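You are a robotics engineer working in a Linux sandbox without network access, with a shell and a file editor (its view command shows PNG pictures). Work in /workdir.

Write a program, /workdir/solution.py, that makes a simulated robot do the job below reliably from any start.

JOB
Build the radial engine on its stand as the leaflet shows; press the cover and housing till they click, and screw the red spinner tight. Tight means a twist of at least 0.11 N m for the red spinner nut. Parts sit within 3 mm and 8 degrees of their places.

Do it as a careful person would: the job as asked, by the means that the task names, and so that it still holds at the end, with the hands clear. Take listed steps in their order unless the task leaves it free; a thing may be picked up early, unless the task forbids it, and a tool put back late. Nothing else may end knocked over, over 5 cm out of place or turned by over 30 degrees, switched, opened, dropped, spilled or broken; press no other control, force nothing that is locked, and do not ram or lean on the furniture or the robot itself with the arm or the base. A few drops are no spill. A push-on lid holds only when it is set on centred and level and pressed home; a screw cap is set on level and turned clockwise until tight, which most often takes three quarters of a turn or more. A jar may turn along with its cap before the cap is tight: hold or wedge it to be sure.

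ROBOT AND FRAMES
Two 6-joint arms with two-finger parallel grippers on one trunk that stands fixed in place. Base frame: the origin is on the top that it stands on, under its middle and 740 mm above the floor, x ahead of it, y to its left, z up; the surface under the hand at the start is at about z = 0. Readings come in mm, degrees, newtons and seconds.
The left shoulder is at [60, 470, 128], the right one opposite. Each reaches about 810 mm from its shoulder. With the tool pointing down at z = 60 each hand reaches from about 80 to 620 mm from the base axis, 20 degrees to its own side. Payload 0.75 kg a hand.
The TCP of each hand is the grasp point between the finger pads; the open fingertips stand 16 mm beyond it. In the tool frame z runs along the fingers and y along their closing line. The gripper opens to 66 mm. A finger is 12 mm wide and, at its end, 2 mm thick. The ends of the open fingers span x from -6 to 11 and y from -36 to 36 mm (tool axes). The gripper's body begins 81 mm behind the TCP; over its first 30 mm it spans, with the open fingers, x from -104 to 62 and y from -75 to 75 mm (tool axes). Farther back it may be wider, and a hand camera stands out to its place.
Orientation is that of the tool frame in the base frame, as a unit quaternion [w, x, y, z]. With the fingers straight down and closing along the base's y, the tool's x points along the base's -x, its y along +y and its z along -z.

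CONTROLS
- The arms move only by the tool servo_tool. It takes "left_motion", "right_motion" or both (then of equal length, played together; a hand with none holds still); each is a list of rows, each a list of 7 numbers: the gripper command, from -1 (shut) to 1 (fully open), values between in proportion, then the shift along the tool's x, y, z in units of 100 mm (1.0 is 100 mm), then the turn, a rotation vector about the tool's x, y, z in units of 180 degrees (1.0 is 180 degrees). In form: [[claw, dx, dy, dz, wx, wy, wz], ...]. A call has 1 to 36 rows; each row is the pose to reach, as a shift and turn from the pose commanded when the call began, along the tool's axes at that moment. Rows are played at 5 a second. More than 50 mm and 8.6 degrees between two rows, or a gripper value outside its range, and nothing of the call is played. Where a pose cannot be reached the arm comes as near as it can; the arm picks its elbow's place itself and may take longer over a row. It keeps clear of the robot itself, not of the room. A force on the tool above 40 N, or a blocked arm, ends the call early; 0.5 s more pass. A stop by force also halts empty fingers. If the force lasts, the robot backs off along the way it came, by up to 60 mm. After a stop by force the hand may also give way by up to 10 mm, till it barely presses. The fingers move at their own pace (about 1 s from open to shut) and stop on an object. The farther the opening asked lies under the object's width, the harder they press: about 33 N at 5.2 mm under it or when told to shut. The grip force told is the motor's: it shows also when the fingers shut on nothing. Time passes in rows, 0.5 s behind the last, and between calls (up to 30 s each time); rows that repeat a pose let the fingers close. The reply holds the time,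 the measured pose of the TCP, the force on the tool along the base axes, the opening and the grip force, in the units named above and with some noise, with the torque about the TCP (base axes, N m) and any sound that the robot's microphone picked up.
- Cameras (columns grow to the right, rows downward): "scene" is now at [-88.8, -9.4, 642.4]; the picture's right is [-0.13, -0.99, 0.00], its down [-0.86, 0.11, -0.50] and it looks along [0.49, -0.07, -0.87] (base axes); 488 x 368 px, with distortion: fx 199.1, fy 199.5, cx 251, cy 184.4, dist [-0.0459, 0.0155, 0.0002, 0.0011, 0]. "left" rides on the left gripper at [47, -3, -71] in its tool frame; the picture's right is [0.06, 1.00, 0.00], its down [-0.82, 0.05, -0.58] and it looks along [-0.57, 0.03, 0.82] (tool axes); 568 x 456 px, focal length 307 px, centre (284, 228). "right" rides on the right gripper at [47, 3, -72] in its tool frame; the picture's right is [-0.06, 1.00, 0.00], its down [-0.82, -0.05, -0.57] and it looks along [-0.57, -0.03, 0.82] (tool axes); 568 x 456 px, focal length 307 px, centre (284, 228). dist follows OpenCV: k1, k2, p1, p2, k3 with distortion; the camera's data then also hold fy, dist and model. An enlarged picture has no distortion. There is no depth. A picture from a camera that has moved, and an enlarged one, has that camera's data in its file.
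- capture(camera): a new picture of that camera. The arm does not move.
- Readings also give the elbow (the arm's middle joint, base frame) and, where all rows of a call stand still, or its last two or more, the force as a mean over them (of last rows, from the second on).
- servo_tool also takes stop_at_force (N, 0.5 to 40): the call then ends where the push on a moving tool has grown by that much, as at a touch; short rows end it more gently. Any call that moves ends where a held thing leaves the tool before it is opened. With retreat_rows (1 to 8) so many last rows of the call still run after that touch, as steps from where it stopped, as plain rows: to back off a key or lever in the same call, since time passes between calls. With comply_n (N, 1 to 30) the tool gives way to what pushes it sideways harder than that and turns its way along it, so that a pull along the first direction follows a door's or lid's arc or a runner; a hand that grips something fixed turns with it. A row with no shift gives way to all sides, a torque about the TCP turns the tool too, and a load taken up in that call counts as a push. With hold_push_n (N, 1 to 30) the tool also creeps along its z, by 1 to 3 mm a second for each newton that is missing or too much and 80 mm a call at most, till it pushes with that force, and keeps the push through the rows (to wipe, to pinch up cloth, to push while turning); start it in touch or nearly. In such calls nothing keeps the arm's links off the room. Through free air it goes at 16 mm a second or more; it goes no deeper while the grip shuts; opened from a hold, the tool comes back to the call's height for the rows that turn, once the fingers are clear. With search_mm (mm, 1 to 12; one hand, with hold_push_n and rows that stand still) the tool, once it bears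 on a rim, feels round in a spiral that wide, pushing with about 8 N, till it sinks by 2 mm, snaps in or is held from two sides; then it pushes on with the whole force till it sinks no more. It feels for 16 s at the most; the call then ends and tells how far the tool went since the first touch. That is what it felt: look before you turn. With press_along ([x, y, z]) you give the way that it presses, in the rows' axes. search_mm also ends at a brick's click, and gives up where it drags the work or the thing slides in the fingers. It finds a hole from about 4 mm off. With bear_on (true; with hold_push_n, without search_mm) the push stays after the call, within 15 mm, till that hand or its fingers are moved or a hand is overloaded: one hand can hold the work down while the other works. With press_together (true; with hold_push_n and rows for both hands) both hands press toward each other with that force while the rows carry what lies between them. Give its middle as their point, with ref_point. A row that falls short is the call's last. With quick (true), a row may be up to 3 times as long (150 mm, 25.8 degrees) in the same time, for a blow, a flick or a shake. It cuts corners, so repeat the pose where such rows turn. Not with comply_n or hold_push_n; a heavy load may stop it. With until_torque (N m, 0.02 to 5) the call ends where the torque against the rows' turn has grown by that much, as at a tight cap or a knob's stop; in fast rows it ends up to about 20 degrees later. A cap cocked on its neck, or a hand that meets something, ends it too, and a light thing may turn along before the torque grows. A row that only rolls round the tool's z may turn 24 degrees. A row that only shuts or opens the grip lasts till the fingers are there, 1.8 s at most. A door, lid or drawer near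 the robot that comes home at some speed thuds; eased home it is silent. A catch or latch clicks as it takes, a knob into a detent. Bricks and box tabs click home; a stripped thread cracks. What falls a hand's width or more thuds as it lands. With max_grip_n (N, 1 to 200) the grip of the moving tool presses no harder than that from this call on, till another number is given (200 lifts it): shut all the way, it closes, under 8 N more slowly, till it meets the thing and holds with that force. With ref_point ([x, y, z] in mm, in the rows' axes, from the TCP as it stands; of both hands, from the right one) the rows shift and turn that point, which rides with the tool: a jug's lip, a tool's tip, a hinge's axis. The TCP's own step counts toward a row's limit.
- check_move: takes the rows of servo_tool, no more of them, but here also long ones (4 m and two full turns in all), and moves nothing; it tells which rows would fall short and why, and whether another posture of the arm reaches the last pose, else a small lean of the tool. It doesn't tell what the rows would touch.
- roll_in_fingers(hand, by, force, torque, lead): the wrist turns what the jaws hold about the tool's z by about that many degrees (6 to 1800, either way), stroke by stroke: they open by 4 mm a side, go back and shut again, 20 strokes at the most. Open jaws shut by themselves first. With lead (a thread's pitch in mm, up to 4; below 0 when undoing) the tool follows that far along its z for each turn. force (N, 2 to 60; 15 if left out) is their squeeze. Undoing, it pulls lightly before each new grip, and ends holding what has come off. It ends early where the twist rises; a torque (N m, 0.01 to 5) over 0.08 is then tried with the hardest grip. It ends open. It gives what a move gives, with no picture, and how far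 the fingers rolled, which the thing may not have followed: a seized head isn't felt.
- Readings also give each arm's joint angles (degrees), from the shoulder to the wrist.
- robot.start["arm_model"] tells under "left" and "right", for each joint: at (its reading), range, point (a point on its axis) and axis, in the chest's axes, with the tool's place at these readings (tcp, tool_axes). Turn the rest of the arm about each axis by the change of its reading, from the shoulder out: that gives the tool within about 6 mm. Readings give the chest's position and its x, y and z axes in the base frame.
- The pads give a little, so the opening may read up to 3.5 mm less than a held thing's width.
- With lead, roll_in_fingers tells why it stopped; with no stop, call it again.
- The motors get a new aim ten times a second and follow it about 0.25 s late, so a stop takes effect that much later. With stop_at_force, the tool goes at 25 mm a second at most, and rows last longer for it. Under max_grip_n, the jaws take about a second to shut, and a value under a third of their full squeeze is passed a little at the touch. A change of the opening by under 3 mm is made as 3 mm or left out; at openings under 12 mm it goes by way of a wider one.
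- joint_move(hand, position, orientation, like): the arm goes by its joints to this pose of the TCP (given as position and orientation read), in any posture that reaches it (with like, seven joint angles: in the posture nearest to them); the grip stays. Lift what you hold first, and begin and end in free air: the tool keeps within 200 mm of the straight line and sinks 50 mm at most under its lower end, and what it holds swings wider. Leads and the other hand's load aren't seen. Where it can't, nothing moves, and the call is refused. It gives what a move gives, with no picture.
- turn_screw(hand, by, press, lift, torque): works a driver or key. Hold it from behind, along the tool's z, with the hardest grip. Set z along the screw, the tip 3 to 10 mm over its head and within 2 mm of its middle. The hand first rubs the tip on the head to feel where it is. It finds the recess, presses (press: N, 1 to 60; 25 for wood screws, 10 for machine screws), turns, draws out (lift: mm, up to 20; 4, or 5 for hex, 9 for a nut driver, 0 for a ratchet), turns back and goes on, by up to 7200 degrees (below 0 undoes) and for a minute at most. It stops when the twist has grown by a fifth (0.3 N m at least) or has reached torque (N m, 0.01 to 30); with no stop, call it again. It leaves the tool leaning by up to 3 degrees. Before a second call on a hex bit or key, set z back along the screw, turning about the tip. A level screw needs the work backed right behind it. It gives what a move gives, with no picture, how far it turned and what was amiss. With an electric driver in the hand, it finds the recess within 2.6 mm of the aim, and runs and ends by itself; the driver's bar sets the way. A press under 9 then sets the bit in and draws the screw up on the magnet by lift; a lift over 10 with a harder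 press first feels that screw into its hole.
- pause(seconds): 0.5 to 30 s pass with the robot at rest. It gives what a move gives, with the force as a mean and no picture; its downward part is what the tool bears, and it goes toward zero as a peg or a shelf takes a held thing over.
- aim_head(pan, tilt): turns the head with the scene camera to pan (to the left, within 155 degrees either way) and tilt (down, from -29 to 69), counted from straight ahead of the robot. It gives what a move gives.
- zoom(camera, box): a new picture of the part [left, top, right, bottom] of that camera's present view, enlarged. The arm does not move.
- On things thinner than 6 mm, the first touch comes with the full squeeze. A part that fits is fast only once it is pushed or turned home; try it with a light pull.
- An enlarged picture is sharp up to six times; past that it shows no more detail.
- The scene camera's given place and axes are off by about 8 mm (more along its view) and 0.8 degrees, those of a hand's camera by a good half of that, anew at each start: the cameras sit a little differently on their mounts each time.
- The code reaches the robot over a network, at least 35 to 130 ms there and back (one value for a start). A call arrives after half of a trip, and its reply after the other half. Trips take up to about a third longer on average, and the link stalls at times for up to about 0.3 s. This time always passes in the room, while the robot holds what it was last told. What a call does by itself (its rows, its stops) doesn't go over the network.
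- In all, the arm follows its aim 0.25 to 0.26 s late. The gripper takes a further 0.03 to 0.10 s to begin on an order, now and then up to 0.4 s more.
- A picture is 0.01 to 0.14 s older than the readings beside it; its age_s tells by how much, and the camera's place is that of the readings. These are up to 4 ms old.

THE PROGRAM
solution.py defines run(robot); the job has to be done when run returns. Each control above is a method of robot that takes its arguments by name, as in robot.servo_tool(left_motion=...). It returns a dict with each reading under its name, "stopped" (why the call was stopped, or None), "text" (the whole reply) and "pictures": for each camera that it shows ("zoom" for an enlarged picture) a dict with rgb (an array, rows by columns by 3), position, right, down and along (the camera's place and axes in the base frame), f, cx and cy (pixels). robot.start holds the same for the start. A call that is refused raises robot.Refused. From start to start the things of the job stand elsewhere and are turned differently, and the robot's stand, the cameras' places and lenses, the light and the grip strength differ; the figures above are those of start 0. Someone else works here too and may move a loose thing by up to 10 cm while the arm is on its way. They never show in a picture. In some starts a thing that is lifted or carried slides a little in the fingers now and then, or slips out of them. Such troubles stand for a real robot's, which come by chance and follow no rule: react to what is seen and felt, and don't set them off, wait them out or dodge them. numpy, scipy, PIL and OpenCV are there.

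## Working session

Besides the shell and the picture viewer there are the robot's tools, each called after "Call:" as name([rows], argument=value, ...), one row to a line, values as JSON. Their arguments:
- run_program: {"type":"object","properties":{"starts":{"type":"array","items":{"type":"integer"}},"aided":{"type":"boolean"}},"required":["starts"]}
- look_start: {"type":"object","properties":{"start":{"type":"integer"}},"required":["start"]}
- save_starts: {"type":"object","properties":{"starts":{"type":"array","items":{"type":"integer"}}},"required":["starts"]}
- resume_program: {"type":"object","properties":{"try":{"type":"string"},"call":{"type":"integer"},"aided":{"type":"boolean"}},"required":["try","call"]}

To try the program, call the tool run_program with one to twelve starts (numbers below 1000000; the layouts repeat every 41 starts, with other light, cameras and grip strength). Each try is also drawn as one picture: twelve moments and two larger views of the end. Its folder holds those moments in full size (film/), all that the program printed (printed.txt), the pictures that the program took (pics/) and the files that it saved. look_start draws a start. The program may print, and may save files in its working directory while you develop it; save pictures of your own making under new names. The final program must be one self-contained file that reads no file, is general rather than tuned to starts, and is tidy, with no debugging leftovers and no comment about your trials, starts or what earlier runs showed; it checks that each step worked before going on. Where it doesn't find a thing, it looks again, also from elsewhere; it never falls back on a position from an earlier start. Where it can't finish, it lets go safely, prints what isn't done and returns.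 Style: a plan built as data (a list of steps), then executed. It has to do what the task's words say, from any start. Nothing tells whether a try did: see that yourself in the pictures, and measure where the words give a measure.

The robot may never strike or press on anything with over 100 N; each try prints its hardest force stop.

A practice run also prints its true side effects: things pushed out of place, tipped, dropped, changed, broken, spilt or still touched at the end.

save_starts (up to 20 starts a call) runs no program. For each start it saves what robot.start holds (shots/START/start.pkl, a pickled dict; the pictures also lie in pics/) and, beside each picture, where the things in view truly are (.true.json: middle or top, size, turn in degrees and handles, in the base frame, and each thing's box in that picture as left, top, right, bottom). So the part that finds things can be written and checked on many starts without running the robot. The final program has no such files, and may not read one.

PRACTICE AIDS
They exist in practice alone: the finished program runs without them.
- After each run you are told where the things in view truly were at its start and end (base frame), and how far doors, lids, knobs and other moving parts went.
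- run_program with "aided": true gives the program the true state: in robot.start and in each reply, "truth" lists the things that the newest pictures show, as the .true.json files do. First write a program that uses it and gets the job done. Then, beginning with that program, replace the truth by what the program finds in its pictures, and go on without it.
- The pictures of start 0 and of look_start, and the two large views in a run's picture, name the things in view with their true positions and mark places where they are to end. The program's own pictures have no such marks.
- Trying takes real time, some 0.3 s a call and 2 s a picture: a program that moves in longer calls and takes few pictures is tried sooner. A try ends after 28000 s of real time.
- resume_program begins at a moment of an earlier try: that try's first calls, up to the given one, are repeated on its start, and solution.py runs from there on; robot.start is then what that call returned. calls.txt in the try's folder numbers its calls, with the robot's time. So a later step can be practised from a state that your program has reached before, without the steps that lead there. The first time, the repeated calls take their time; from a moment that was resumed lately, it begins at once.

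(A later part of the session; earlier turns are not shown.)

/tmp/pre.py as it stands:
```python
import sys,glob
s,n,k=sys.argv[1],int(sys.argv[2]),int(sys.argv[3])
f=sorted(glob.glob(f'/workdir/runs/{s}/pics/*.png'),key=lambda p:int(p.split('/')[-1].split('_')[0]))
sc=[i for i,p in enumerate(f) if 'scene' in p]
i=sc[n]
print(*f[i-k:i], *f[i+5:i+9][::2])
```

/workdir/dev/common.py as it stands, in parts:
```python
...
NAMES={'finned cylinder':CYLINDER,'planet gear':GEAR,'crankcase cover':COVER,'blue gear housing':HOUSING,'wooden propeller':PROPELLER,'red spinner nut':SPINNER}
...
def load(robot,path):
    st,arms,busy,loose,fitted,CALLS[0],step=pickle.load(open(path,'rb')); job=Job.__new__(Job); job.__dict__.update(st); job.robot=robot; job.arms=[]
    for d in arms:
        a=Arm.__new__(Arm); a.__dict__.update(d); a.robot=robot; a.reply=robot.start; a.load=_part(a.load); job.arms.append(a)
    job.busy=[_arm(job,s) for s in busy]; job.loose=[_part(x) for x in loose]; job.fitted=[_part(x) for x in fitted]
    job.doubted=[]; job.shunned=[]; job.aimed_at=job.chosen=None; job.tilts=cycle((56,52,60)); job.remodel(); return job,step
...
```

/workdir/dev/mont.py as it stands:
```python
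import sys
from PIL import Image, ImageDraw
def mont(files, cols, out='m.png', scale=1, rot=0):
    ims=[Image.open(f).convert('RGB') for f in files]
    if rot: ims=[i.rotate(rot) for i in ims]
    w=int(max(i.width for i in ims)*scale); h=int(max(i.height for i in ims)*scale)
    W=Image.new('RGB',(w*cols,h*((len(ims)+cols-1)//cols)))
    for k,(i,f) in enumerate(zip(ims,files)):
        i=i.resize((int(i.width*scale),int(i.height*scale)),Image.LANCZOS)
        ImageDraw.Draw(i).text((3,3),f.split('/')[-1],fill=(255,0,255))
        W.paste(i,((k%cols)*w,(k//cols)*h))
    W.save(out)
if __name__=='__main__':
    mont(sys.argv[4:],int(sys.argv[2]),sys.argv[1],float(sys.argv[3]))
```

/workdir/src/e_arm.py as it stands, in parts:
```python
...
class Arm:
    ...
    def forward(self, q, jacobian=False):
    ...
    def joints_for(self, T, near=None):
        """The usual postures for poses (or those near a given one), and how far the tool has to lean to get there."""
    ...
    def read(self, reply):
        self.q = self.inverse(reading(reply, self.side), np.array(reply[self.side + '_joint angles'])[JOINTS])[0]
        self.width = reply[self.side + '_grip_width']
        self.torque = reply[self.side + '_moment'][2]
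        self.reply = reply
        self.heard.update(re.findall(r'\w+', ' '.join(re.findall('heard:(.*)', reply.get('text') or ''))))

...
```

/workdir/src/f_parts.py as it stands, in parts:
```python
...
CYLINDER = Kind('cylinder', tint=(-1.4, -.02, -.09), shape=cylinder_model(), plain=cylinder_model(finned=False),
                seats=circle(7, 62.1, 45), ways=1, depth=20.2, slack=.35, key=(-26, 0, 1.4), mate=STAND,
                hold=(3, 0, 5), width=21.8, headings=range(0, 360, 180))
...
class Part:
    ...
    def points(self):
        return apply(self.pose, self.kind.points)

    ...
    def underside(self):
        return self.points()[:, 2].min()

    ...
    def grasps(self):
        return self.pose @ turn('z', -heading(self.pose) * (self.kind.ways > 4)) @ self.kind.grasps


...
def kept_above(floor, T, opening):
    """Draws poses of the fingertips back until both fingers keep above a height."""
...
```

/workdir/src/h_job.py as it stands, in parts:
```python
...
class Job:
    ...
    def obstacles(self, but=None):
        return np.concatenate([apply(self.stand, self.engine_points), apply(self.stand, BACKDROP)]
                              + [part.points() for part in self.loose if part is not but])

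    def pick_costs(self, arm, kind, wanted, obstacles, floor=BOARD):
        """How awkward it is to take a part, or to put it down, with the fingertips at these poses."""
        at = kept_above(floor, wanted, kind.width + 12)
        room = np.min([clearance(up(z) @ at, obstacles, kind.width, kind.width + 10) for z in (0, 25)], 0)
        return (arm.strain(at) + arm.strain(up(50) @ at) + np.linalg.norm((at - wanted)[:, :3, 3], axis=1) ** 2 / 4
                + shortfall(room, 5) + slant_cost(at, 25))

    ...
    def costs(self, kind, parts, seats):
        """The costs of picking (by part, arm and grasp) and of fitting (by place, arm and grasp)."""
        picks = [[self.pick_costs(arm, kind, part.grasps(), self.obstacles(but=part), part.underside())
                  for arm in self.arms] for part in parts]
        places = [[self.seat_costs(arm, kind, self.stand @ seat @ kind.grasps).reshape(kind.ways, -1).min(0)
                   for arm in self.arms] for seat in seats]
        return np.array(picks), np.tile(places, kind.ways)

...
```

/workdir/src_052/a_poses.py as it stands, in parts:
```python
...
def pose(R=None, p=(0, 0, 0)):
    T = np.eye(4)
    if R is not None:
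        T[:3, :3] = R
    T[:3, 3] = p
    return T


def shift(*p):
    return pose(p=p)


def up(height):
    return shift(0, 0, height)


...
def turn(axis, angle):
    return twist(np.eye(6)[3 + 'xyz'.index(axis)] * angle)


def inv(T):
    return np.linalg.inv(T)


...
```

View /workdir/m.png

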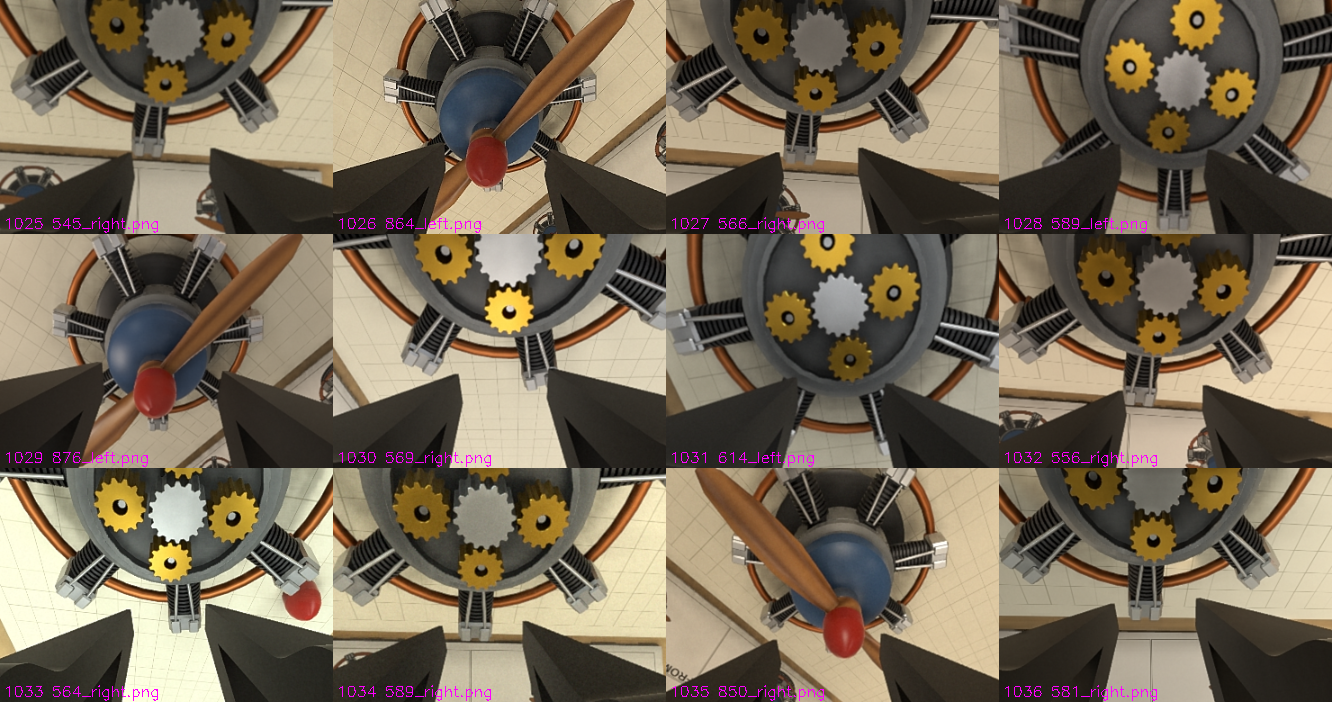

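Call:
run_program(starts=[1037,1038,1039,1040,1041,1042,1043,1044,1045,1046,1047,1060])

```text
start 1037: the program ran to its end; ended at 1089 s after 827 calls; force stops 0; side effects: none; picture: runs/064_start1037/film.png
truly, at the start (base frame, mm): finned cylinder middle [442.0, 267.0, 18.0], turned -16.0 degrees; finned cylinder middle [504.0, 378.0, 18.0], turned -173.0 degrees; finned cylinder middle [457.0, 159.0, 18.0], turned -60.0 degrees; finned cylinder middle [324.0, 457.0, 13.0], turned 2.0 degrees; finned cylinder middle [404.0, 331.0, 18.0], turned 18.0 degrees; finned cylinder middle [330.0, 212.0, 18.0], turned -136.0 degrees; finned cylinder middle [243.0, 91.0, 18.0], turned -103.0 degrees; planet gear middle [317.0, -118.0, 12.0], turned 44.0 degrees; planet gear middle [360.0, -378.0, 12.0], turned 38.0 degrees; planet gear middle [415.0, -422.0, 9.0], turned 69.0 degrees; planet gear middle [417.0, -382.0, 12.0], turned -83.0 degrees; wooden propeller middle [197.0, -255.0, 12.0], turned -116.0 degrees; crankcase cover middle [463.0, -149.0, 18.0], turned 78.0 degrees; blue gear housing middle [429.0, -272.0, 37.0], turned -104.0 degrees; red spinner nut middle [230.0, -59.0, 21.0], turned 25.0 degrees; engine stand middle [372.0, 15.0, 40.0], turned -90.0 degrees
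truly, at the end (base frame, mm): finned cylinder middle [358.0, -45.0, 58.0], turned -103.0 degrees; finned cylinder middle [411.0, 64.0, 58.0], turned 51.0 degrees; finned cylinder middle [434.0, 15.0, 58.0], turned -1.0 degrees; finned cylinder middle [358.0, 76.0, 58.0], turned 103.0 degrees; finned cylinder middle [316.0, 43.0, 58.0], turned 154.0 degrees; finned cylinder middle [316.0, -11.0, 58.0], turned -155.0 degrees; finned cylinder middle [410.0, -33.0, 58.0], turned -51.0 degrees; wooden propeller middle [371.0, 15.0, 127.0], turned -94.0 degrees; crankcase cover middle [371.0, 16.0, 80.0], turned 178.0 degrees; blue gear housing middle [371.0, 16.0, 110.0], turned -137.0 degrees; red spinner nut middle [371.0, 16.0, 150.0], turned 161.0 degrees; grass pack middle [241.0, -655.0, 12.0], turned -91.0 degrees; putty pack middle [309.0, -655.0, 14.0], turned -90.0 degrees; pigment set middle [171.0, -668.0, 17.0], turned -92.0 degrees; red tray middle [300.0, 665.0, 14.0], turned -90.0 degrees; address label middle [330.0, -810.0, 75.0], turned -90.0 degrees
Trouble: the cylinder has turned in the fingers.
Trouble: the gear is not in the fingers.
The spinner took 0.17 N m.
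The engine is built.

start 1038: the program ran to its end; ended at 1080 s after 850 calls; force stops 0; side effects: none; picture: runs/064_start1038/film.png
truly, at the start (base frame, mm): finned cylinder middle [447.0, 347.0, 18.0], turned -93.0 degrees; finned cylinder middle [507.0, 321.0, 18.0], turned 82.0 degrees; finned cylinder middle [365.0, -128.0, 18.0], turned -102.0 degrees; finned cylinder middle [387.0, 454.0, 15.0], turned 0.0 degrees; finned cylinder middle [327.0, 300.0, 18.0], turned -26.0 degrees; finned cylinder middle [383.0, 159.0, 18.0], turned 65.0 degrees; finned cylinder middle [277.0, 417.0, 18.0], turned -146.0 degrees; planet gear middle [493.0, -31.0, 12.0], turned 63.0 degrees; planet gear middle [314.0, -201.0, 12.0], turned 8.0 degrees; planet gear middle [476.0, -402.0, 12.0], turned 51.0 degrees; planet gear middle [462.0, -350.0, 12.0], turned -4.0 degrees; wooden propeller middle [181.0, -259.0, 10.0], turned 84.0 degrees; crankcase cover middle [445.0, -190.0, 18.0], turned -90.0 degrees; blue gear housing middle [377.0, -428.0, 35.0], turned 18.0 degrees; red spinner nut middle [230.0, -89.0, 21.0], turned -76.0 degrees; engine stand middle [372.0, 15.0, 40.0], turned -90.0 degrees
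truly, at the end (base frame, mm): finned cylinder middle [411.0, 65.0, 58.0], turned 51.0 degrees; finned cylinder middle [434.0, 16.0, 58.0], turned 0.0 degrees; finned cylinder middle [358.0, -44.0, 58.0], turned -103.0 degrees; finned cylinder middle [358.0, 77.0, 58.0], turned 103.0 degrees; finned cylinder middle [316.0, 43.0, 58.0], turned 154.0 degrees; finned cylinder middle [316.0, -10.0, 58.0], turned -154.0 degrees; finned cylinder middle [410.0, -32.0, 58.0], turned -51.0 degrees; wooden propeller middle [371.0, 16.0, 127.0], turned 88.0 degrees; crankcase cover middle [372.0, 16.0, 80.0], turned -2.0 degrees; blue gear housing middle [372.0, 16.0, 110.0], turned 58.0 degrees; red spinner nut middle [372.0, 16.0, 150.0], turned 111.0 degrees; grass pack middle [241.0, -655.0, 12.0], turned -91.0 degrees; putty pack middle [309.0, -655.0, 14.0], turned -90.0 degrees; pigment set middle [171.0, -668.0, 17.0], turned -92.0 degrees; address label middle [330.0, -810.0, 75.0], turned -90.0 degrees; red tray middle [300.0, 665.0, 14.0], turned -90.0 degrees
Trouble: the gear is not in the fingers.
The spinner took 0.30 N m.
The engine is built.

start 1039: the program ran to its end; ended at 986 s after 784 calls; force stops 0; side effects: none; picture: runs/064_start1039/film.png
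truly, at the start (base frame, mm): finned cylinder middle [430.0, 447.0, 17.0], turned -146.0 degrees; finned cylinder middle [330.0, 261.0, 18.0], turned 178.0 degrees; finned cylinder middle [446.0, 139.0, 18.0], turned 149.0 degrees; finned cylinder middle [341.0, 333.0, 18.0], turned 96.0 degrees; finned cylinder middle [497.0, 414.0, 18.0], turned 77.0 degrees; finned cylinder middle [417.0, 217.0, 18.0], turned 151.0 degrees; finned cylinder middle [304.0, 423.0, 18.0], turned 151.0 degrees; planet gear middle [441.0, -107.0, 12.0], turned 69.0 degrees; planet gear middle [328.0, -273.0, 12.0], turned 54.0 degrees; planet gear middle [387.0, -295.0, 12.0], turned -12.0 degrees; wooden propeller middle [210.0, -275.0, 12.0], turned -62.0 degrees; crankcase cover middle [445.0, -190.0, 18.0], turned -90.0 degrees; blue gear housing middle [478.0, -371.0, 37.0], turned 158.0 degrees; red spinner nut middle [195.0, 93.0, 21.0], turned -55.0 degrees; engine stand middle [372.0, 15.0, 40.0], turned -90.0 degrees; cream work board middle [355.0, 15.0, 3.0], turned -90.0 degrees
truly, at the end (base frame, mm): finned cylinder middle [411.0, -33.0, 58.0], turned -52.0 degrees; finned cylinder middle [316.0, -11.0, 58.0], turned -155.0 degrees; finned cylinder middle [317.0, 43.0, 58.0], turned 154.0 degrees; finned cylinder middle [359.0, 76.0, 58.0], turned 102.0 degrees; finned cylinder middle [411.0, 63.0, 58.0], turned 51.0 degrees; finned cylinder middle [434.0, 15.0, 58.0], turned -1.0 degrees; finned cylinder middle [358.0, -45.0, 58.0], turned -104.0 degrees; wooden propeller middle [372.0, 16.0, 127.0], turned 92.0 degrees; crankcase cover middle [372.0, 16.0, 80.0], turned -3.0 degrees; blue gear housing middle [372.0, 16.0, 110.0], turned 92.0 degrees; red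 spinner nut middle [372.0, 16.0, 150.0], turned 89.0 degrees; putty pack middle [309.0, -655.0, 14.0], turned -90.0 degrees; grass pack middle [241.0, -655.0, 12.0], turned -91.0 degrees; red tray middle [300.0, 665.0, 14.0], turned -90.0 degrees; pigment set middle [171.0, -668.0, 17.0], turned -92.0 degrees; address label middle [330.0, -810.0, 75.0], turned -90.0 degrees
Trouble: the cover is not in the fingers.
The spinner took 0.17 N m.
The engine is built.

start 1040: the program ran to its end; ended at 1096 s after 851 calls; force stops 0; side effects: none; picture: runs/064_start1040/film.png
truly, at the start (base frame, mm): finned cylinder middle [380.0, 371.0, 18.0], turned 45.0 degrees; finned cylinder middle [331.0, 308.0, 18.0], turned -5.0 degrees; finned cylinder middle [484.0, 198.0, 18.0], turned 175.0 degrees; finned cylinder middle [513.0, 385.0, 17.0], turned 167.0 degrees; finned cylinder middle [330.0, 253.0, 18.0], turned 92.0 degrees; finned cylinder middle [349.0, 169.0, 18.0], turned 92.0 degrees; finned cylinder middle [210.0, 98.0, 18.0], turned 107.0 degrees; planet gear middle [334.0, -99.0, 12.0], turned 119.0 degrees; planet gear middle [349.0, -284.0, 12.0], turned -126.0 degrees; planet gear middle [403.0, -320.0, 12.0], turned 159.0 degrees; planet gear middle [447.0, -400.0, 12.0], turned -23.0 degrees; wooden propeller middle [193.0, -260.0, 12.0], turned -20.0 degrees; crankcase cover middle [435.0, -170.0, 18.0], turned 119.0 degrees; blue gear housing middle [336.0, -425.0, 36.0], turned -81.0 degrees; red spinner nut middle [157.0, 95.0, 16.0], turned -105.0 degrees; engine stand middle [372.0, 15.0, 40.0], turned -90.0 degrees
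truly, at the end (base frame, mm): finned cylinder middle [435.0, 15.0, 58.0], turned -1.0 degrees; finned cylinder middle [317.0, -11.0, 58.0], turned -155.0 degrees; finned cylinder middle [360.0, 76.0, 58.0], turned 102.0 degrees; finned cylinder middle [412.0, 64.0, 58.0], turned 51.0 degrees; finned cylinder middle [411.0, -33.0, 58.0], turned -52.0 degrees; finned cylinder middle [317.0, 43.0, 58.0], turned 154.0 degrees; finned cylinder middle [359.0, -45.0, 58.0], turned -103.0 degrees; wooden propeller middle [372.0, 15.0, 127.0], turned 87.0 degrees; crankcase cover middle [372.0, 16.0, 80.0], turned 177.0 degrees; blue gear housing middle [372.0, 16.0, 110.0], turned -136.0 degrees; red spinner nut middle [372.0, 16.0, 150.0], turned 28.0 degrees; grass pack middle [241.0, -655.0, 12.0], turned -91.0 degrees; putty pack middle [309.0, -655.0, 14.0], turned -90.0 degrees; pigment set middle [171.0, -668.0, 17.0], turned -92.0 degrees; red tray middle [300.0, 665.0, 14.0], turned -90.0 degrees; address label middle [330.0, -810.0, 75.0], turned -90.0 degrees
The spinner took 0.12 N m.
The engine is built.

start 1041: the program ran to its end; ended at 1078 s after 817 calls; force stops 0; side effects: none; picture: runs/064_start1041/film.png
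truly, at the start (base frame, mm): finned cylinder middle [362.0, 439.0, 18.0], turned -177.0 degrees; finned cylinder middle [493.0, 392.0, 18.0], turned -104.0 degrees; finned cylinder middle [423.0, 177.0, 18.0], turned 8.0 degrees; finned cylinder middle [475.0, 268.0, 18.0], turned 94.0 degrees; finned cylinder middle [322.0, 360.0, 18.0], turned -110.0 degrees; finned cylinder middle [347.0, 151.0, 18.0], turned -126.0 degrees; finned cylinder middle [239.0, 378.0, 18.0], turned -69.0 degrees; planet gear middle [351.0, -202.0, 12.0], turned -12.0 degrees; planet gear middle [313.0, -266.0, 12.0], turned 147.0 degrees; planet gear middle [527.0, -282.0, 9.0], turned -49.0 degrees; planet gear middle [398.0, -249.0, 12.0], turned -85.0 degrees; wooden propeller middle [186.0, -189.0, 11.0], turned -87.0 degrees; crankcase cover middle [434.0, -145.0, 18.0], turned 19.0 degrees; blue gear housing middle [440.0, -409.0, 37.0], turned 124.0 degrees; red spinner nut middle [116.0, 236.0, 16.0], turned -146.0 degrees; engine stand middle [372.0, 15.0, 40.0], turned -90.0 degrees
truly, at the end (base frame, mm): finned cylinder middle [435.0, 14.0, 58.0], turned -1.0 degrees; finned cylinder middle [359.0, -45.0, 58.0], turned -103.0 degrees; finned cylinder middle [317.0, 42.0, 58.0], turned 154.0 degrees; finned cylinder middle [317.0, -12.0, 58.0], turned -155.0 degrees; finned cylinder middle [360.0, 75.0, 58.0], turned 102.0 degrees; finned cylinder middle [411.0, -34.0, 58.0], turned -52.0 degrees; finned cylinder middle [412.0, 63.0, 58.0], turned 51.0 degrees; wooden propeller middle [373.0, 15.0, 127.0], turned 92.0 degrees; crankcase cover middle [373.0, 15.0, 80.0], turned 88.0 degrees; blue gear housing middle [373.0, 15.0, 110.0], turned 36.0 degrees; red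 spinner nut middle [373.0, 15.0, 150.0], turned -89.0 degrees; putty pack middle [309.0, -655.0, 14.0], turned -90.0 degrees; grass pack middle [241.0, -655.0, 12.0], turned -91.0 degrees; red tray middle [300.0, 665.0, 14.0], turned -90.0 degrees; pigment set middle [171.0, -668.0, 17.0], turned -92.0 degrees; address label middle [330.0, -810.0, 75.0], turned -90.0 degrees
The spinner took 0.14 N m.
The engine is built.

start 1042: the program ran to its end; ended at 443 s after 431 calls; force stops 0; side effects: none; picture: runs/064_start1042/film.png
truly, at the start (base frame, mm): finned cylinder middle [350.0, 464.0, 16.0], turned -87.0 degrees; finned cylinder middle [533.0, 318.0, 15.0], turned 99.0 degrees; finned cylinder middle [451.0, 222.0, 18.0], turned -52.0 degrees; finned cylinder middle [461.0, 453.0, 16.0], turned 119.0 degrees; finned cylinder middle [431.0, 370.0, 18.0], turned -66.0 degrees; finned cylinder middle [362.0, 182.0, 18.0], turned 171.0 degrees; finned cylinder middle [227.0, 454.0, 16.0], turned -97.0 degrees; planet gear middle [356.0, -189.0, 12.0], turned -177.0 degrees; planet gear middle [333.0, -427.0, 7.0], turned 169.0 degrees; planet gear middle [372.0, -413.0, 12.0], turned -148.0 degrees; planet gear middle [316.0, -267.0, 12.0], turned -111.0 degrees; wooden propeller middle [220.0, -37.0, 12.0], turned -85.0 degrees; crankcase cover middle [445.0, -190.0, 18.0], turned -90.0 degrees; blue gear housing middle [425.0, -323.0, 37.0], turned 28.0 degrees; red spinner nut middle [208.0, 240.0, 21.0], turned 168.0 degrees; putty pack middle [309.0, -655.0, 14.0], turned -90.0 degrees
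truly, at the end (base frame, mm): finned cylinder middle [409.0, 63.0, 58.0], turned 51.0 degrees; finned cylinder middle [357.0, 75.0, 58.0], turned 103.0 degrees; finned cylinder middle [432.0, 15.0, 58.0], turned 0.0 degrees; finned cylinder middle [409.0, -34.0, 58.0], turned -52.0 degrees; finned cylinder middle [315.0, 42.0, 58.0], turned 154.0 degrees; finned cylinder middle [356.0, -45.0, 58.0], turned -103.0 degrees; finned cylinder middle [227.0, 454.0, 16.0], turned -97.0 degrees; planet gear middle [356.0, -189.0, 12.0], turned -177.0 degrees; planet gear middle [333.0, -427.0, 7.0], turned 169.0 degrees; planet gear middle [372.0, -413.0, 12.0], turned -148.0 degrees; planet gear middle [316.0, -267.0, 12.0], turned -111.0 degrees; wooden propeller middle [220.0, -37.0, 12.0], turned -85.0 degrees; crankcase cover middle [445.0, -190.0, 18.0], turned -90.0 degrees; blue gear housing middle [425.0, -323.0, 37.0], turned 28.0 degrees; red spinner nut middle [208.0, 240.0, 21.0], turned 168.0 degrees; red tray middle [300.0, 665.0, 14.0], turned -90.0 degrees
Trouble: it found no way there; nothing moved.
Trouble: it found no way there; nothing moved.
Trouble: it found no way there; nothing moved.
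Trouble: it found no way there; nothing moved.
Trouble: it found no way there; nothing moved.
Trouble: it found no way there; nothing moved.
Not done: fit cylinder 7; set the cover on; press the cover till it clicks; fit gear 1; fit gear 2; fit gear 3; fit gear 4; set the housing on; press the housing till it clicks; put the propeller on; start the spinner on its thread; screw the spinner tight; set the propeller straight; take the hands away

start 1043: the program ran to its end; ended at 1039 s after 796 calls; force stops 0; side effects: none; picture: runs/064_start1043/film.png
truly, at the start (base frame, mm): finned cylinder middle [520.0, 266.0, 17.0], turned -47.0 degrees; finned cylinder middle [512.0, 425.0, 18.0], turned 87.0 degrees; finned cylinder middle [487.0, -11.0, 18.0], turned -79.0 degrees; finned cylinder middle [398.0, 275.0, 18.0], turned -29.0 degrees; finned cylinder middle [443.0, 354.0, 18.0], turned 43.0 degrees; finned cylinder middle [417.0, 209.0, 18.0], turned -14.0 degrees; finned cylinder middle [218.0, 399.0, 18.0], turned 129.0 degrees; planet gear middle [363.0, -98.0, 12.0], turned 86.0 degrees; planet gear middle [371.0, -392.0, 12.0], turned -100.0 degrees; wooden propeller middle [247.0, -334.0, 12.0], turned 71.0 degrees; crankcase cover middle [440.0, -204.0, 18.0], turned 13.0 degrees; blue gear housing middle [445.0, -320.0, 37.0], turned -90.0 degrees; red spinner nut middle [253.0, 14.0, 21.0], turned 19.0 degrees; engine stand middle [372.0, 15.0, 40.0], turned -90.0 degrees; cream work board middle [355.0, 15.0, 3.0], turned -90.0 degrees; radial engine leaflet middle [630.0, 15.0, 133.0], turned -90.0 degrees
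truly, at the end (base frame, mm): finned cylinder middle [358.0, -45.0, 58.0], turned -102.0 degrees; finned cylinder middle [410.0, 64.0, 58.0], turned 52.0 degrees; finned cylinder middle [410.0, -33.0, 58.0], turned -51.0 degrees; finned cylinder middle [316.0, -12.0, 58.0], turned -154.0 degrees; finned cylinder middle [357.0, 76.0, 58.0], turned 103.0 degrees; finned cylinder middle [315.0, 42.0, 58.0], turned 155.0 degrees; finned cylinder middle [433.0, 15.0, 58.0], turned -1.0 degrees; wooden propeller middle [372.0, 15.0, 127.0], turned 89.0 degrees; crankcase cover middle [371.0, 15.0, 80.0], turned 88.0 degrees; blue gear housing middle [371.0, 15.0, 110.0], turned -53.0 degrees; red spinner nut middle [371.0, 15.0, 150.0], turned 173.0 degrees; grass pack middle [241.0, -655.0, 12.0], turned -91.0 degrees; putty pack middle [309.0, -655.0, 14.0], turned -90.0 degrees; red tray middle [300.0, 665.0, 14.0], turned -90.0 degrees; pigment set middle [171.0, -668.0, 17.0], turned -92.0 degrees; address label middle [330.0, -810.0, 75.0], turned -90.0 degrees
Trouble: the gear is not where it was.
The spinner took 0.19 N m.
The engine is built.

start 1044: the program ran to its end; ended at 1139 s after 832 calls; force stops 0; side effects: none; picture: runs/064_start1044/film.png
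truly, at the start (base frame, mm): finned cylinder middle [423.0, 458.0, 16.0], turned -99.0 degrees; finned cylinder middle [499.0, 358.0, 18.0], turned 139.0 degrees; finned cylinder middle [454.0, 157.0, 18.0], turned 91.0 degrees; finned cylinder middle [535.0, 436.0, 16.0], turned -178.0 degrees; finned cylinder middle [317.0, 308.0, 18.0], turned -22.0 degrees; finned cylinder middle [343.0, 221.0, 18.0], turned 158.0 degrees; finned cylinder middle [263.0, 420.0, 18.0], turned 162.0 degrees; planet gear middle [495.0, 87.0, 12.0], turned 95.0 degrees; planet gear middle [472.0, -295.0, 12.0], turned -159.0 degrees; planet gear middle [370.0, -376.0, 12.0], turned 8.0 degrees; wooden propeller middle [181.0, -253.0, 11.0], turned 1.0 degrees; crankcase cover middle [445.0, -190.0, 18.0], turned -90.0 degrees; blue gear housing middle [494.0, -385.0, 37.0], turned 53.0 degrees; red spinner nut middle [299.0, -110.0, 21.0], turned -148.0 degrees; engine stand middle [372.0, 15.0, 40.0], turned -90.0 degrees; cream work board middle [355.0, 15.0, 3.0], turned -90.0 degrees
truly, at the end (base frame, mm): finned cylinder middle [411.0, 64.0, 58.0], turned 51.0 degrees; finned cylinder middle [316.0, -11.0, 58.0], turned -155.0 degrees; finned cylinder middle [317.0, 43.0, 58.0], turned 154.0 degrees; finned cylinder middle [358.0, -45.0, 58.0], turned -103.0 degrees; finned cylinder middle [411.0, -33.0, 58.0], turned -52.0 degrees; finned cylinder middle [359.0, 76.0, 58.0], turned 102.0 degrees; finned cylinder middle [434.0, 15.0, 58.0], turned -1.0 degrees; wooden propeller middle [373.0, 16.0, 127.0], turned -87.0 degrees; crankcase cover middle [372.0, 16.0, 80.0], turned -3.0 degrees; blue gear housing middle [373.0, 15.0, 110.0], turned 15.0 degrees; red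 spinner nut middle [373.0, 15.0, 150.0], turned -47.0 degrees; putty pack middle [309.0, -655.0, 14.0], turned -90.0 degrees; grass pack middle [241.0, -655.0, 12.0], turned -91.0 degrees; red tray middle [300.0, 665.0, 14.0], turned -90.0 degrees; pigment set middle [171.0, -668.0, 17.0], turned -92.0 degrees; address label middle [330.0, -810.0, 75.0], turned -90.0 degrees
Trouble: the gear is not where it was.
The spinner took 0.13 N m.
The engine is built.

start 1045: the program ran to its end; ended at 1252 s after 978 calls; force stops 0; side effects: none; picture: runs/064_start1045/film.png
truly, at the start (base frame, mm): finned cylinder middle [465.0, 457.0, 16.0], turned 156.0 degrees; finned cylinder middle [420.0, 302.0, 18.0], turned 86.0 degrees; finned cylinder middle [481.0, 193.0, 18.0], turned -68.0 degrees; finned cylinder middle [425.0, 373.0, 18.0], turned 65.0 degrees; finned cylinder middle [308.0, 452.0, 16.0], turned -24.0 degrees; finned cylinder middle [398.0, 208.0, 18.0], turned 20.0 degrees; finned cylinder middle [216.0, 254.0, 18.0], turned -137.0 degrees; planet gear middle [494.0, -41.0, 12.0], turned -101.0 degrees; planet gear middle [328.0, -385.0, 12.0], turned 141.0 degrees; planet gear middle [365.0, -298.0, 12.0], turned 103.0 degrees; wooden propeller middle [104.0, -193.0, 7.0], turned -80.0 degrees; crankcase cover middle [435.0, -194.0, 18.0], turned -157.0 degrees; blue gear housing middle [445.0, -320.0, 37.0], turned -90.0 degrees; red spinner nut middle [304.0, 270.0, 21.0], turned -118.0 degrees; engine stand middle [372.0, 15.0, 40.0], turned -90.0 degrees; cream work board middle [355.0, 15.0, 3.0], turned -90.0 degrees
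truly, at the end (base frame, mm): finned cylinder middle [316.0, -9.0, 58.0], turned -155.0 degrees; finned cylinder middle [357.0, -44.0, 58.0], turned -104.0 degrees; finned cylinder middle [410.0, -32.0, 58.0], turned -52.0 degrees; finned cylinder middle [359.0, 78.0, 58.0], turned 102.0 degrees; finned cylinder middle [316.0, 44.0, 58.0], turned 153.0 degrees; finned cylinder middle [434.0, 16.0, 58.0], turned -1.0 degrees; finned cylinder middle [411.0, 65.0, 58.0], turned 51.0 degrees; wooden propeller middle [372.0, 17.0, 127.0], turned 91.0 degrees; crankcase cover middle [372.0, 17.0, 80.0], turned -93.0 degrees; blue gear housing middle [372.0, 17.0, 110.0], turned -81.0 degrees; red spinner nut middle [372.0, 17.0, 150.0], turned 8.0 degrees; grass pack middle [241.0, -655.0, 12.0], turned -91.0 degrees; putty pack middle [309.0, -655.0, 14.0], turned -90.0 degrees; pigment set middle [171.0, -668.0, 17.0], turned -92.0 degrees; red tray middle [300.0, 665.0, 14.0], turned -90.0 degrees; address label middle [330.0, -810.0, 75.0], turned -90.0 degrees
Trouble: the cylinder is not where it was.
Trouble: the right arm stopped on its way.
Trouble: a catch has come open.
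The spinner took 0.20 N m.
The engine is built.

start 1046: the program ran to its end; ended at 1063 s after 856 calls; force stops 0; side effects: none; picture: runs/064_start1046/film.png
truly, at the start (base frame, mm): finned cylinder middle [442.0, 252.0, 18.0], turned -36.0 degrees; finned cylinder middle [515.0, 285.0, 18.0], turned -121.0 degrees; finned cylinder middle [468.0, 139.0, 18.0], turned 10.0 degrees; finned cylinder middle [313.0, 194.0, 18.0], turned 54.0 degrees; finned cylinder middle [406.0, 327.0, 18.0], turned -78.0 degrees; finned cylinder middle [374.0, 154.0, 18.0], turned -112.0 degrees; finned cylinder middle [301.0, 441.0, 18.0], turned -15.0 degrees; planet gear middle [510.0, -64.0, 12.0], turned -103.0 degrees; planet gear middle [532.0, -267.0, 7.0], turned -144.0 degrees; planet gear middle [319.0, -376.0, 12.0], turned 104.0 degrees; planet gear middle [411.0, -287.0, 12.0], turned -54.0 degrees; wooden propeller middle [213.0, -332.0, 12.0], turned -86.0 degrees; crankcase cover middle [445.0, -175.0, 18.0], turned -33.0 degrees; blue gear housing middle [437.0, -376.0, 37.0], turned -154.0 degrees; red spinner nut middle [197.0, 194.0, 21.0], turned 89.0 degrees; engine stand middle [372.0, 15.0, 40.0], turned -90.0 degrees
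truly, at the end (base frame, mm): finned cylinder middle [358.0, -45.0, 58.0], turned -103.0 degrees; finned cylinder middle [410.0, 64.0, 58.0], turned 52.0 degrees; finned cylinder middle [434.0, 16.0, 58.0], turned 0.0 degrees; finned cylinder middle [410.0, -32.0, 58.0], turned -51.0 degrees; finned cylinder middle [358.0, 76.0, 58.0], turned 103.0 degrees; finned cylinder middle [316.0, 43.0, 58.0], turned 154.0 degrees; finned cylinder middle [316.0, -11.0, 58.0], turned -154.0 degrees; wooden propeller middle [371.0, 16.0, 127.0], turned 95.0 degrees; crankcase cover middle [372.0, 16.0, 80.0], turned 88.0 degrees; blue gear housing middle [372.0, 16.0, 110.0], turned -164.0 degrees; red spinner nut middle [372.0, 16.0, 150.0], turned -117.0 degrees; putty pack middle [309.0, -655.0, 14.0], turned -90.0 degrees; grass pack middle [241.0, -655.0, 12.0], turned -91.0 degrees; red tray middle [300.0, 665.0, 14.0], turned -90.0 degrees; pigment set middle [171.0, -668.0, 17.0], turned -92.0 degrees; address label middle [330.0, -810.0, 75.0], turned -90.0 degrees
Trouble: the cylinder is not where it was.
The spinner took 0.14 N m.
The engine is built.

start 1047: the program ran to its end; ended at 1022 s after 764 calls; force stops 0; side effects: none; picture: runs/064_start1047/film.png
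truly, at the start (base frame, mm): finned cylinder middle [515.0, 395.0, 17.0], turned 2.0 degrees; finned cylinder middle [452.0, 264.0, 18.0], turned -45.0 degrees; finned cylinder middle [478.0, 189.0, 18.0], turned 179.0 degrees; finned cylinder middle [388.0, 449.0, 17.0], turned -87.0 degrees; finned cylinder middle [310.0, 329.0, 18.0], turned -40.0 degrees; finned cylinder middle [346.0, 184.0, 18.0], turned -150.0 degrees; finned cylinder middle [187.0, 116.0, 17.0], turned 164.0 degrees; planet gear middle [358.0, -119.0, 12.0], turned 37.0 degrees; planet gear middle [427.0, -397.0, 12.0], turned 38.0 degrees; planet gear middle [315.0, -180.0, 12.0], turned -60.0 degrees; planet gear middle [364.0, -407.0, 12.0], turned -80.0 degrees; wooden propeller middle [180.0, -218.0, 11.0], turned -155.0 degrees; crankcase cover middle [445.0, -190.0, 18.0], turned -90.0 degrees; blue gear housing middle [430.0, -303.0, 37.0], turned -87.0 degrees; red spinner nut middle [236.0, 377.0, 21.0], turned -135.0 degrees; engine stand middle [372.0, 15.0, 40.0], turned -90.0 degrees
truly, at the end (base frame, mm): finned cylinder middle [411.0, 64.0, 58.0], turned 51.0 degrees; finned cylinder middle [316.0, 43.0, 58.0], turned 154.0 degrees; finned cylinder middle [317.0, -11.0, 58.0], turned -154.0 degrees; finned cylinder middle [434.0, 16.0, 58.0], turned 1.0 degrees; finned cylinder middle [359.0, 76.0, 58.0], turned 103.0 degrees; finned cylinder middle [411.0, -33.0, 58.0], turned -52.0 degrees; finned cylinder middle [359.0, -45.0, 58.0], turned -103.0 degrees; wooden propeller middle [372.0, 16.0, 127.0], turned -86.0 degrees; crankcase cover middle [372.0, 16.0, 80.0], turned -2.0 degrees; blue gear housing middle [372.0, 16.0, 110.0], turned -78.0 degrees; red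 spinner nut middle [372.0, 16.0, 150.0], turned 43.0 degrees; putty pack middle [309.0, -655.0, 14.0], turned -90.0 degrees; grass pack middle [241.0, -655.0, 12.0], turned -91.0 degrees; red tray middle [300.0, 665.0, 14.0], turned -90.0 degrees; pigment set middle [171.0, -668.0, 17.0], turned -92.0 degrees; address label middle [330.0, -810.0, 75.0], turned -90.0 degrees
The spinner took 0.30 N m.
The engine is built.

start 1060: the program ran to its end; ended at 1038 s after 804 calls; force stops 0; side effects: none; picture: runs/064_start1060/film.png
truly, at the start (base frame, mm): finned cylinder middle [500.0, 346.0, 18.0], turned 176.0 degrees; finned cylinder middle [386.0, 445.0, 18.0], turned -161.0 degrees; finned cylinder middle [476.0, 208.0, 18.0], turned 41.0 degrees; finned cylinder middle [384.0, 291.0, 18.0], turned -115.0 degrees; finned cylinder middle [506.0, 451.0, 17.0], turned -116.0 degrees; finned cylinder middle [362.0, 155.0, 18.0], turned 99.0 degrees; finned cylinder middle [274.0, 295.0, 18.0], turned 10.0 degrees; planet gear middle [351.0, -204.0, 12.0], turned 55.0 degrees; planet gear middle [452.0, -395.0, 12.0], turned -42.0 degrees; planet gear middle [348.0, -381.0, 12.0], turned 116.0 degrees; planet gear middle [343.0, -292.0, 12.0], turned 87.0 degrees; wooden propeller middle [176.0, -128.0, 7.0], turned -83.0 degrees; crankcase cover middle [440.0, -166.0, 18.0], turned -160.0 degrees; blue gear housing middle [499.0, -289.0, 37.0], turned -82.0 degrees; red spinner nut middle [219.0, 456.0, 18.0], turned -91.0 degrees; engine stand middle [372.0, 15.0, 40.0], turned -90.0 degrees
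truly, at the end (base frame, mm): finned cylinder middle [316.0, -12.0, 58.0], turned -155.0 degrees; finned cylinder middle [359.0, 75.0, 58.0], turned 102.0 degrees; finned cylinder middle [358.0, -45.0, 58.0], turned -103.0 degrees; finned cylinder middle [411.0, -34.0, 58.0], turned -52.0 degrees; finned cylinder middle [434.0, 15.0, 58.0], turned 0.0 degrees; finned cylinder middle [411.0, 63.0, 58.0], turned 51.0 degrees; finned cylinder middle [317.0, 42.0, 58.0], turned 154.0 degrees; wooden propeller middle [372.0, 16.0, 127.0], turned 91.0 degrees; crankcase cover middle [372.0, 15.0, 80.0], turned -93.0 degrees; blue gear housing middle [372.0, 15.0, 110.0], turned -124.0 degrees; red spinner nut middle [372.0, 15.0, 150.0], turned -163.0 degrees; putty pack middle [309.0, -655.0, 14.0], turned -90.0 degrees; grass pack middle [241.0, -655.0, 12.0], turned -91.0 degrees; red tray middle [300.0, 665.0, 14.0], turned -90.0 degrees; pigment set middle [171.0, -668.0, 17.0], turned -92.0 degrees; address label middle [330.0, -810.0, 75.0], turned -90.0 degrees
The spinner took 0.18 N m.
The engine is built.
```

```bash
cd /workdir && cmp solution.py final_061.py && echo same; grep aim_head runs/064_start1042/calls.txt | tr '\n' ';'; echo; sed -n '255,330p' runs/064_start1042/calls.txt | awk '{printf "%s:%s ", $1, $4}'; echo; cat dev/gap.py | head -60; rm -f m.png; python3 dev/mont.py m.png 4 .6 $(for n in 2 3 4 5; do python3 /tmp/pre.py 064_start1042 $n 2 | cut -d' ' -f1; done) $(ls runs/064_start1042/film/* | tail -4)
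```

```text
same
5 7.3 s aim_head;296 314.7 s aim_head;320 340.1 s aim_head;344 365.5 s aim_head;368 390.9 s aim_head;392 416.5 s aim_head;416 442.4 s aim_head;
255:joint_move 256:joint_move 257:capture 258:zoom 259:servo_tool 260:joint_move 261:joint_move 262:joint_move 263:joint_move 264:capture 265:zoom 266:joint_move 267:joint_move 268:joint_move 269:capture 270:zoom 271:joint_move 272:capture 273:zoom 274:joint_move 275:servo_tool 276:joint_move 277:joint_move 278:capture 279:zoom 280:servo_tool 281:capture 282:zoom 283:servo_tool 284:capture 285:zoom 286:joint_move 287:joint_move 288:joint_move 289:joint_move 290:joint_move 291:servo_tool 292:joint_move 293:joint_move 294:joint_move 295:servo_tool 296:aim_head 297:capture 298:zoom 299:zoom 300:zoom 301:zoom 302:zoom 303:zoom 304:zoom 305:zoom 306:servo_tool 307:capture 308:zoom 309:servo_tool 310:capture 311:zoom 312:joint_move 313:joint_move 314:joint_move 315:servo_tool 316:joint_move 317:joint_move 318:joint_move 319:servo_tool 320:aim_head 321:capture 322:zoom 323:zoom 324:zoom 325:zoom 326:zoom 327:zoom 328:zoom 329:zoom 330:servo_tool 
import glob,pickle,sys,os,re
src=''.join(open(f).read() for f in sorted(glob.glob('src/[a-y]_*.py')))+open('dev/common.py').read()
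import builtins
exec(src)
P=builtins.print
class R: start={}
def gap(arm,q):
    shoulder = (inv(arm.forward(q) @ shift(-15, 0, -126)) @ np.r_[arm.points[1], 1])[..., :3]
    return np.linalg.norm(np.abs(shoulder) - [0, 19, 0], axis=-1) - 162
for f,x,h,ok in (('055_start339/s_662',[227.94,445.2,2.43,-12.76,1.91,13.41],60,0),('055_start339/s_692',[229.87,446.03,1.2,-7.05,2.35,13.36],30,1),('055_start298/s_604',[231.88,452.96,3.61,-12.65,1.83,14.74],60,0),('055_start298/s_634',[234.07,452.32,4.24,-13.35,-0.37,-7.08],90,1),('055_start35/s_638',[229.45,452.65,6.,-13.22,0.1,-0.83],180,1)):
    job,step=load(R,f'runs/{f}.pkl'); arm=job.arms[0]; part=Part(SPINNER,twist(x))
    at=kept_above(part.underside(),part.grasps()[::3],46); q=arm.joints_for(at)[0]
    P(f,h,ok,'q',q[h//30].round(),'tcp',arm.forward(q[h//30]+arm.trim)[:3,3].round(),'\n gap',gap(arm,q).round(),'\n cmd',gap(arm,q+arm.trim).round(),'\n cost',job.costs(SPINNER,[part],SPINNER.seats)[0][0,0,::3].round(1))
```

View /workdir/m.png

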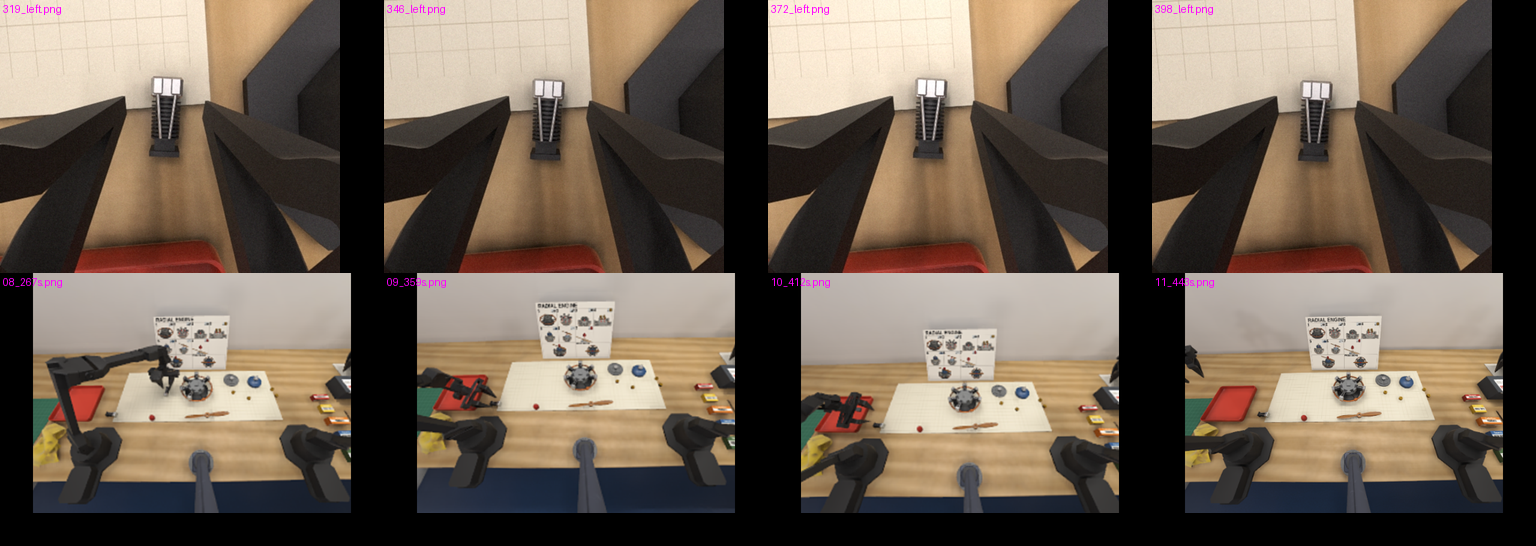

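```bash
cd /workdir && cat > dev/gap2.py <<'EOF'
import glob,pickle,sys,os,re
src=''.join(open(f).read() for f in sorted(glob.glob('src/[a-y]_*.py')))+open('dev/common.py').read()
import builtins
exec(src)
P=builtins.print
class R: start={}
def gap(arm,q):
    shoulder = (inv(arm.forward(q) @ shift(-15, 0, -126)) @ np.r_[arm.points[1], 1])[..., :3]
    return np.linalg.norm(np.abs(shoulder) - [0, 19, 0], axis=-1) - 162
job,step=load(R,'runs/060_start460/s_46.pkl'); job.loose=[]
if __name__=='__main__':
    arm=job.arms[0]; P(arm.points[:2],arm.low,arm.high)
    part=Part(CYLINDER,shift(227,454,3)@turn('z',-97))
    at=kept_above(part.underside(),part.grasps(),36); q=arm.joints_for(at)[0]
    P('gap',gap(arm,q).round()); P('cost',job.costs(CYLINDER,[part],CYLINDER.seats)[0][0].round(1))
    for roll in (-25,-20,-15,-10,10,15,20,25):
        at=kept_above(part.underside(),part.pose@up(11)@turn('x',roll)@up(-11)@CYLINDER.grasps[[3,10]],34); q=arm.joints_for(at)[0]
        P(roll,gap(arm,q).round(),job.pick_costs(arm,CYLINDER,part.pose@up(11)@turn('x',roll)@up(-11)@CYLINDER.grasps[[3,10]],job.obstacles(),3).round(1),q.round(),(inv(part.pose@up(11))@at)[:,:3,3].round(1))
    # where the parts lie at the starts
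    import json
    d={}
    for f in glob.glob('shots/*/pics/000_scene.true.json')+glob.glob('shots/*/*scene.true.json'):
        T=json.load(open(f)); T=T if isinstance(T,list) else T.get('things',T)
        for t in T:
            if t['name'] in NAMES:
                x,y,_=t['centre']; d.setdefault(t['name'],[]).append((round(np.hypot(x-60,abs(y)-470)),f.split('/')[1]))
    for k,v in d.items(): P(k,len(v),sorted(v)[:14])
EOF
OMP_NUM_THREADS=1 python3 dev/gap2.py
```

```text
[[ 59.9 469.9  79.9]
 [ 59.9 469.9 127.9]] [-175. -104.    2. -175. -105. -175.] [175.  70. 178. 175. 126. 175.]
gap [24. 18. 12.  8.  7.  8. 11. 21. 16. 12. 10. 11. 13. 18.]
cost [[     1.1      0.5      0.3      2.1      3.2      2.6      1.5      1.1      0.5      0.4      1.2      0.9      0.5      1.1]
 [209971.7 207269.5 202803.9 194963.5 191533.4 187590.3 185175.1 176518.6 179036.9 182603.9 187408.  191931.9 198774.  200779.7]]
-25 [69. 71.] [5.2 5.2] [[  6.   3. 134.  -1.  71.  94.]
 [  6.   3. 134.  -1.  71. -85.]] [[ 3.  -0.8 -1.7]
 [-3.  -0.8 -1.7]]
-20 [57. 58.] [2.3 2.3] [[  6.  -1. 137.  -1.  66.  94.]
 [  6.  -1. 137.  -1.  66. -85.]] [[ 3.  -1.2 -3.2]
 [-3.  -1.2 -3.2]]
-15 [44. 46.] [0.7 0.7] [[  6.  -5. 140.  -1.  61.  94.]
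 [  6.  -5. 140.  -1.  61. -86.]] [[ 3.  -1.3 -4.7]
 [-3.  -1.3 -4.7]]
-10 [32. 34.] [0.2 0.2] [[  6.  -8. 144.  -1.  57.  94.]
 [  6.  -8. 144.  -1.  57. -86.]] [[ 3.  -1.  -5.9]
 [-3.  -1.  -5.9]]
10 [-16. -14.] [70.3 63.3] [[  4. -23. 157.   1.  38.  91.]
 [  5. -23. 157.   0.  38. -88.]] [[ 3.   1.  -5.9]
 [-3.   1.  -5.9]]
15 [-27. -26.] [154.3 144.6] [[  4. -27. 160.   2.  34.  90.]
 [  4. -27. 160.   1.  34. -89.]] [[ 3.   1.3 -4.7]
 [-3.   1.3 -4.7]]
20 [-39. -38.] [273.8 262.6] [[  3. -31. 163.   3.  30.  88.]
 [  4. -31. 163.   3.  30. -91.]] [[ 3.   1.2 -3.2]
 [-3.   1.2 -3.2]]
25 [-50. -49.] [428.3 417.2] [[  2. -35. 167.   6.  25.  85.]
 [  3. -35. 167.   5.  25. -94.]] [[ 3.   0.8 -1.7]
 [-3.   0.8 -1.7]]
finned cylinder 140 [(168, '17'), (173, '18'), (185, '0'), (201, '16'), (207, '2'), (209, '19'), (212, '4'), (223, '13'), (224, '6'), (226, '3'), (248, '14'), (249, '5'), (255, '1'), (255, '9')]
planet gear 77 [(261, '10'), (262, '0'), (272, '3'), (276, '17'), (280, '8'), (287, '11'), (293, '4'), (297, '2'), (300, '7'), (306, '6'), (311, '8'), (313, '1'), (314, '12'), (314, '9')]
wooden propeller 20 [(193, '10'), (193, '3'), (194, '0'), (209, '4'), (231, '18'), (243, '13'), (243, '7'), (246, '14'), (248, '19'), (249, '15'), (255, '12'), (281, '9'), (290, '1'), (292, '8')]
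crankcase cover 20 [(438, '5'), (451, '3'), (455, '8'), (460, '11'), (464, '18'), (476, '10'), (476, '13'), (476, '14'), (476, '17'), (476, '19'), (476, '2'), (476, '4'), (476, '7'), (476, '9')]
blue gear housing 20 [(280, '15'), (320, '13'), (363, '10'), (372, '11'), (380, '2'), (385, '16'), (386, '6'), (388, '3'), (393, '17'), (400, '8'), (413, '18'), (419, '12'), (427, '5'), (430, '14')]
red spinner nut 20 [(176, '11'), (187, '10'), (241, '16'), (257, '4'), (265, '7'), (274, '17'), (309, '3'), (371, '6'), (387, '15'), (400, '14'), (404, '5'), (411, '8'), (417, '13'), (428, '0')]
```

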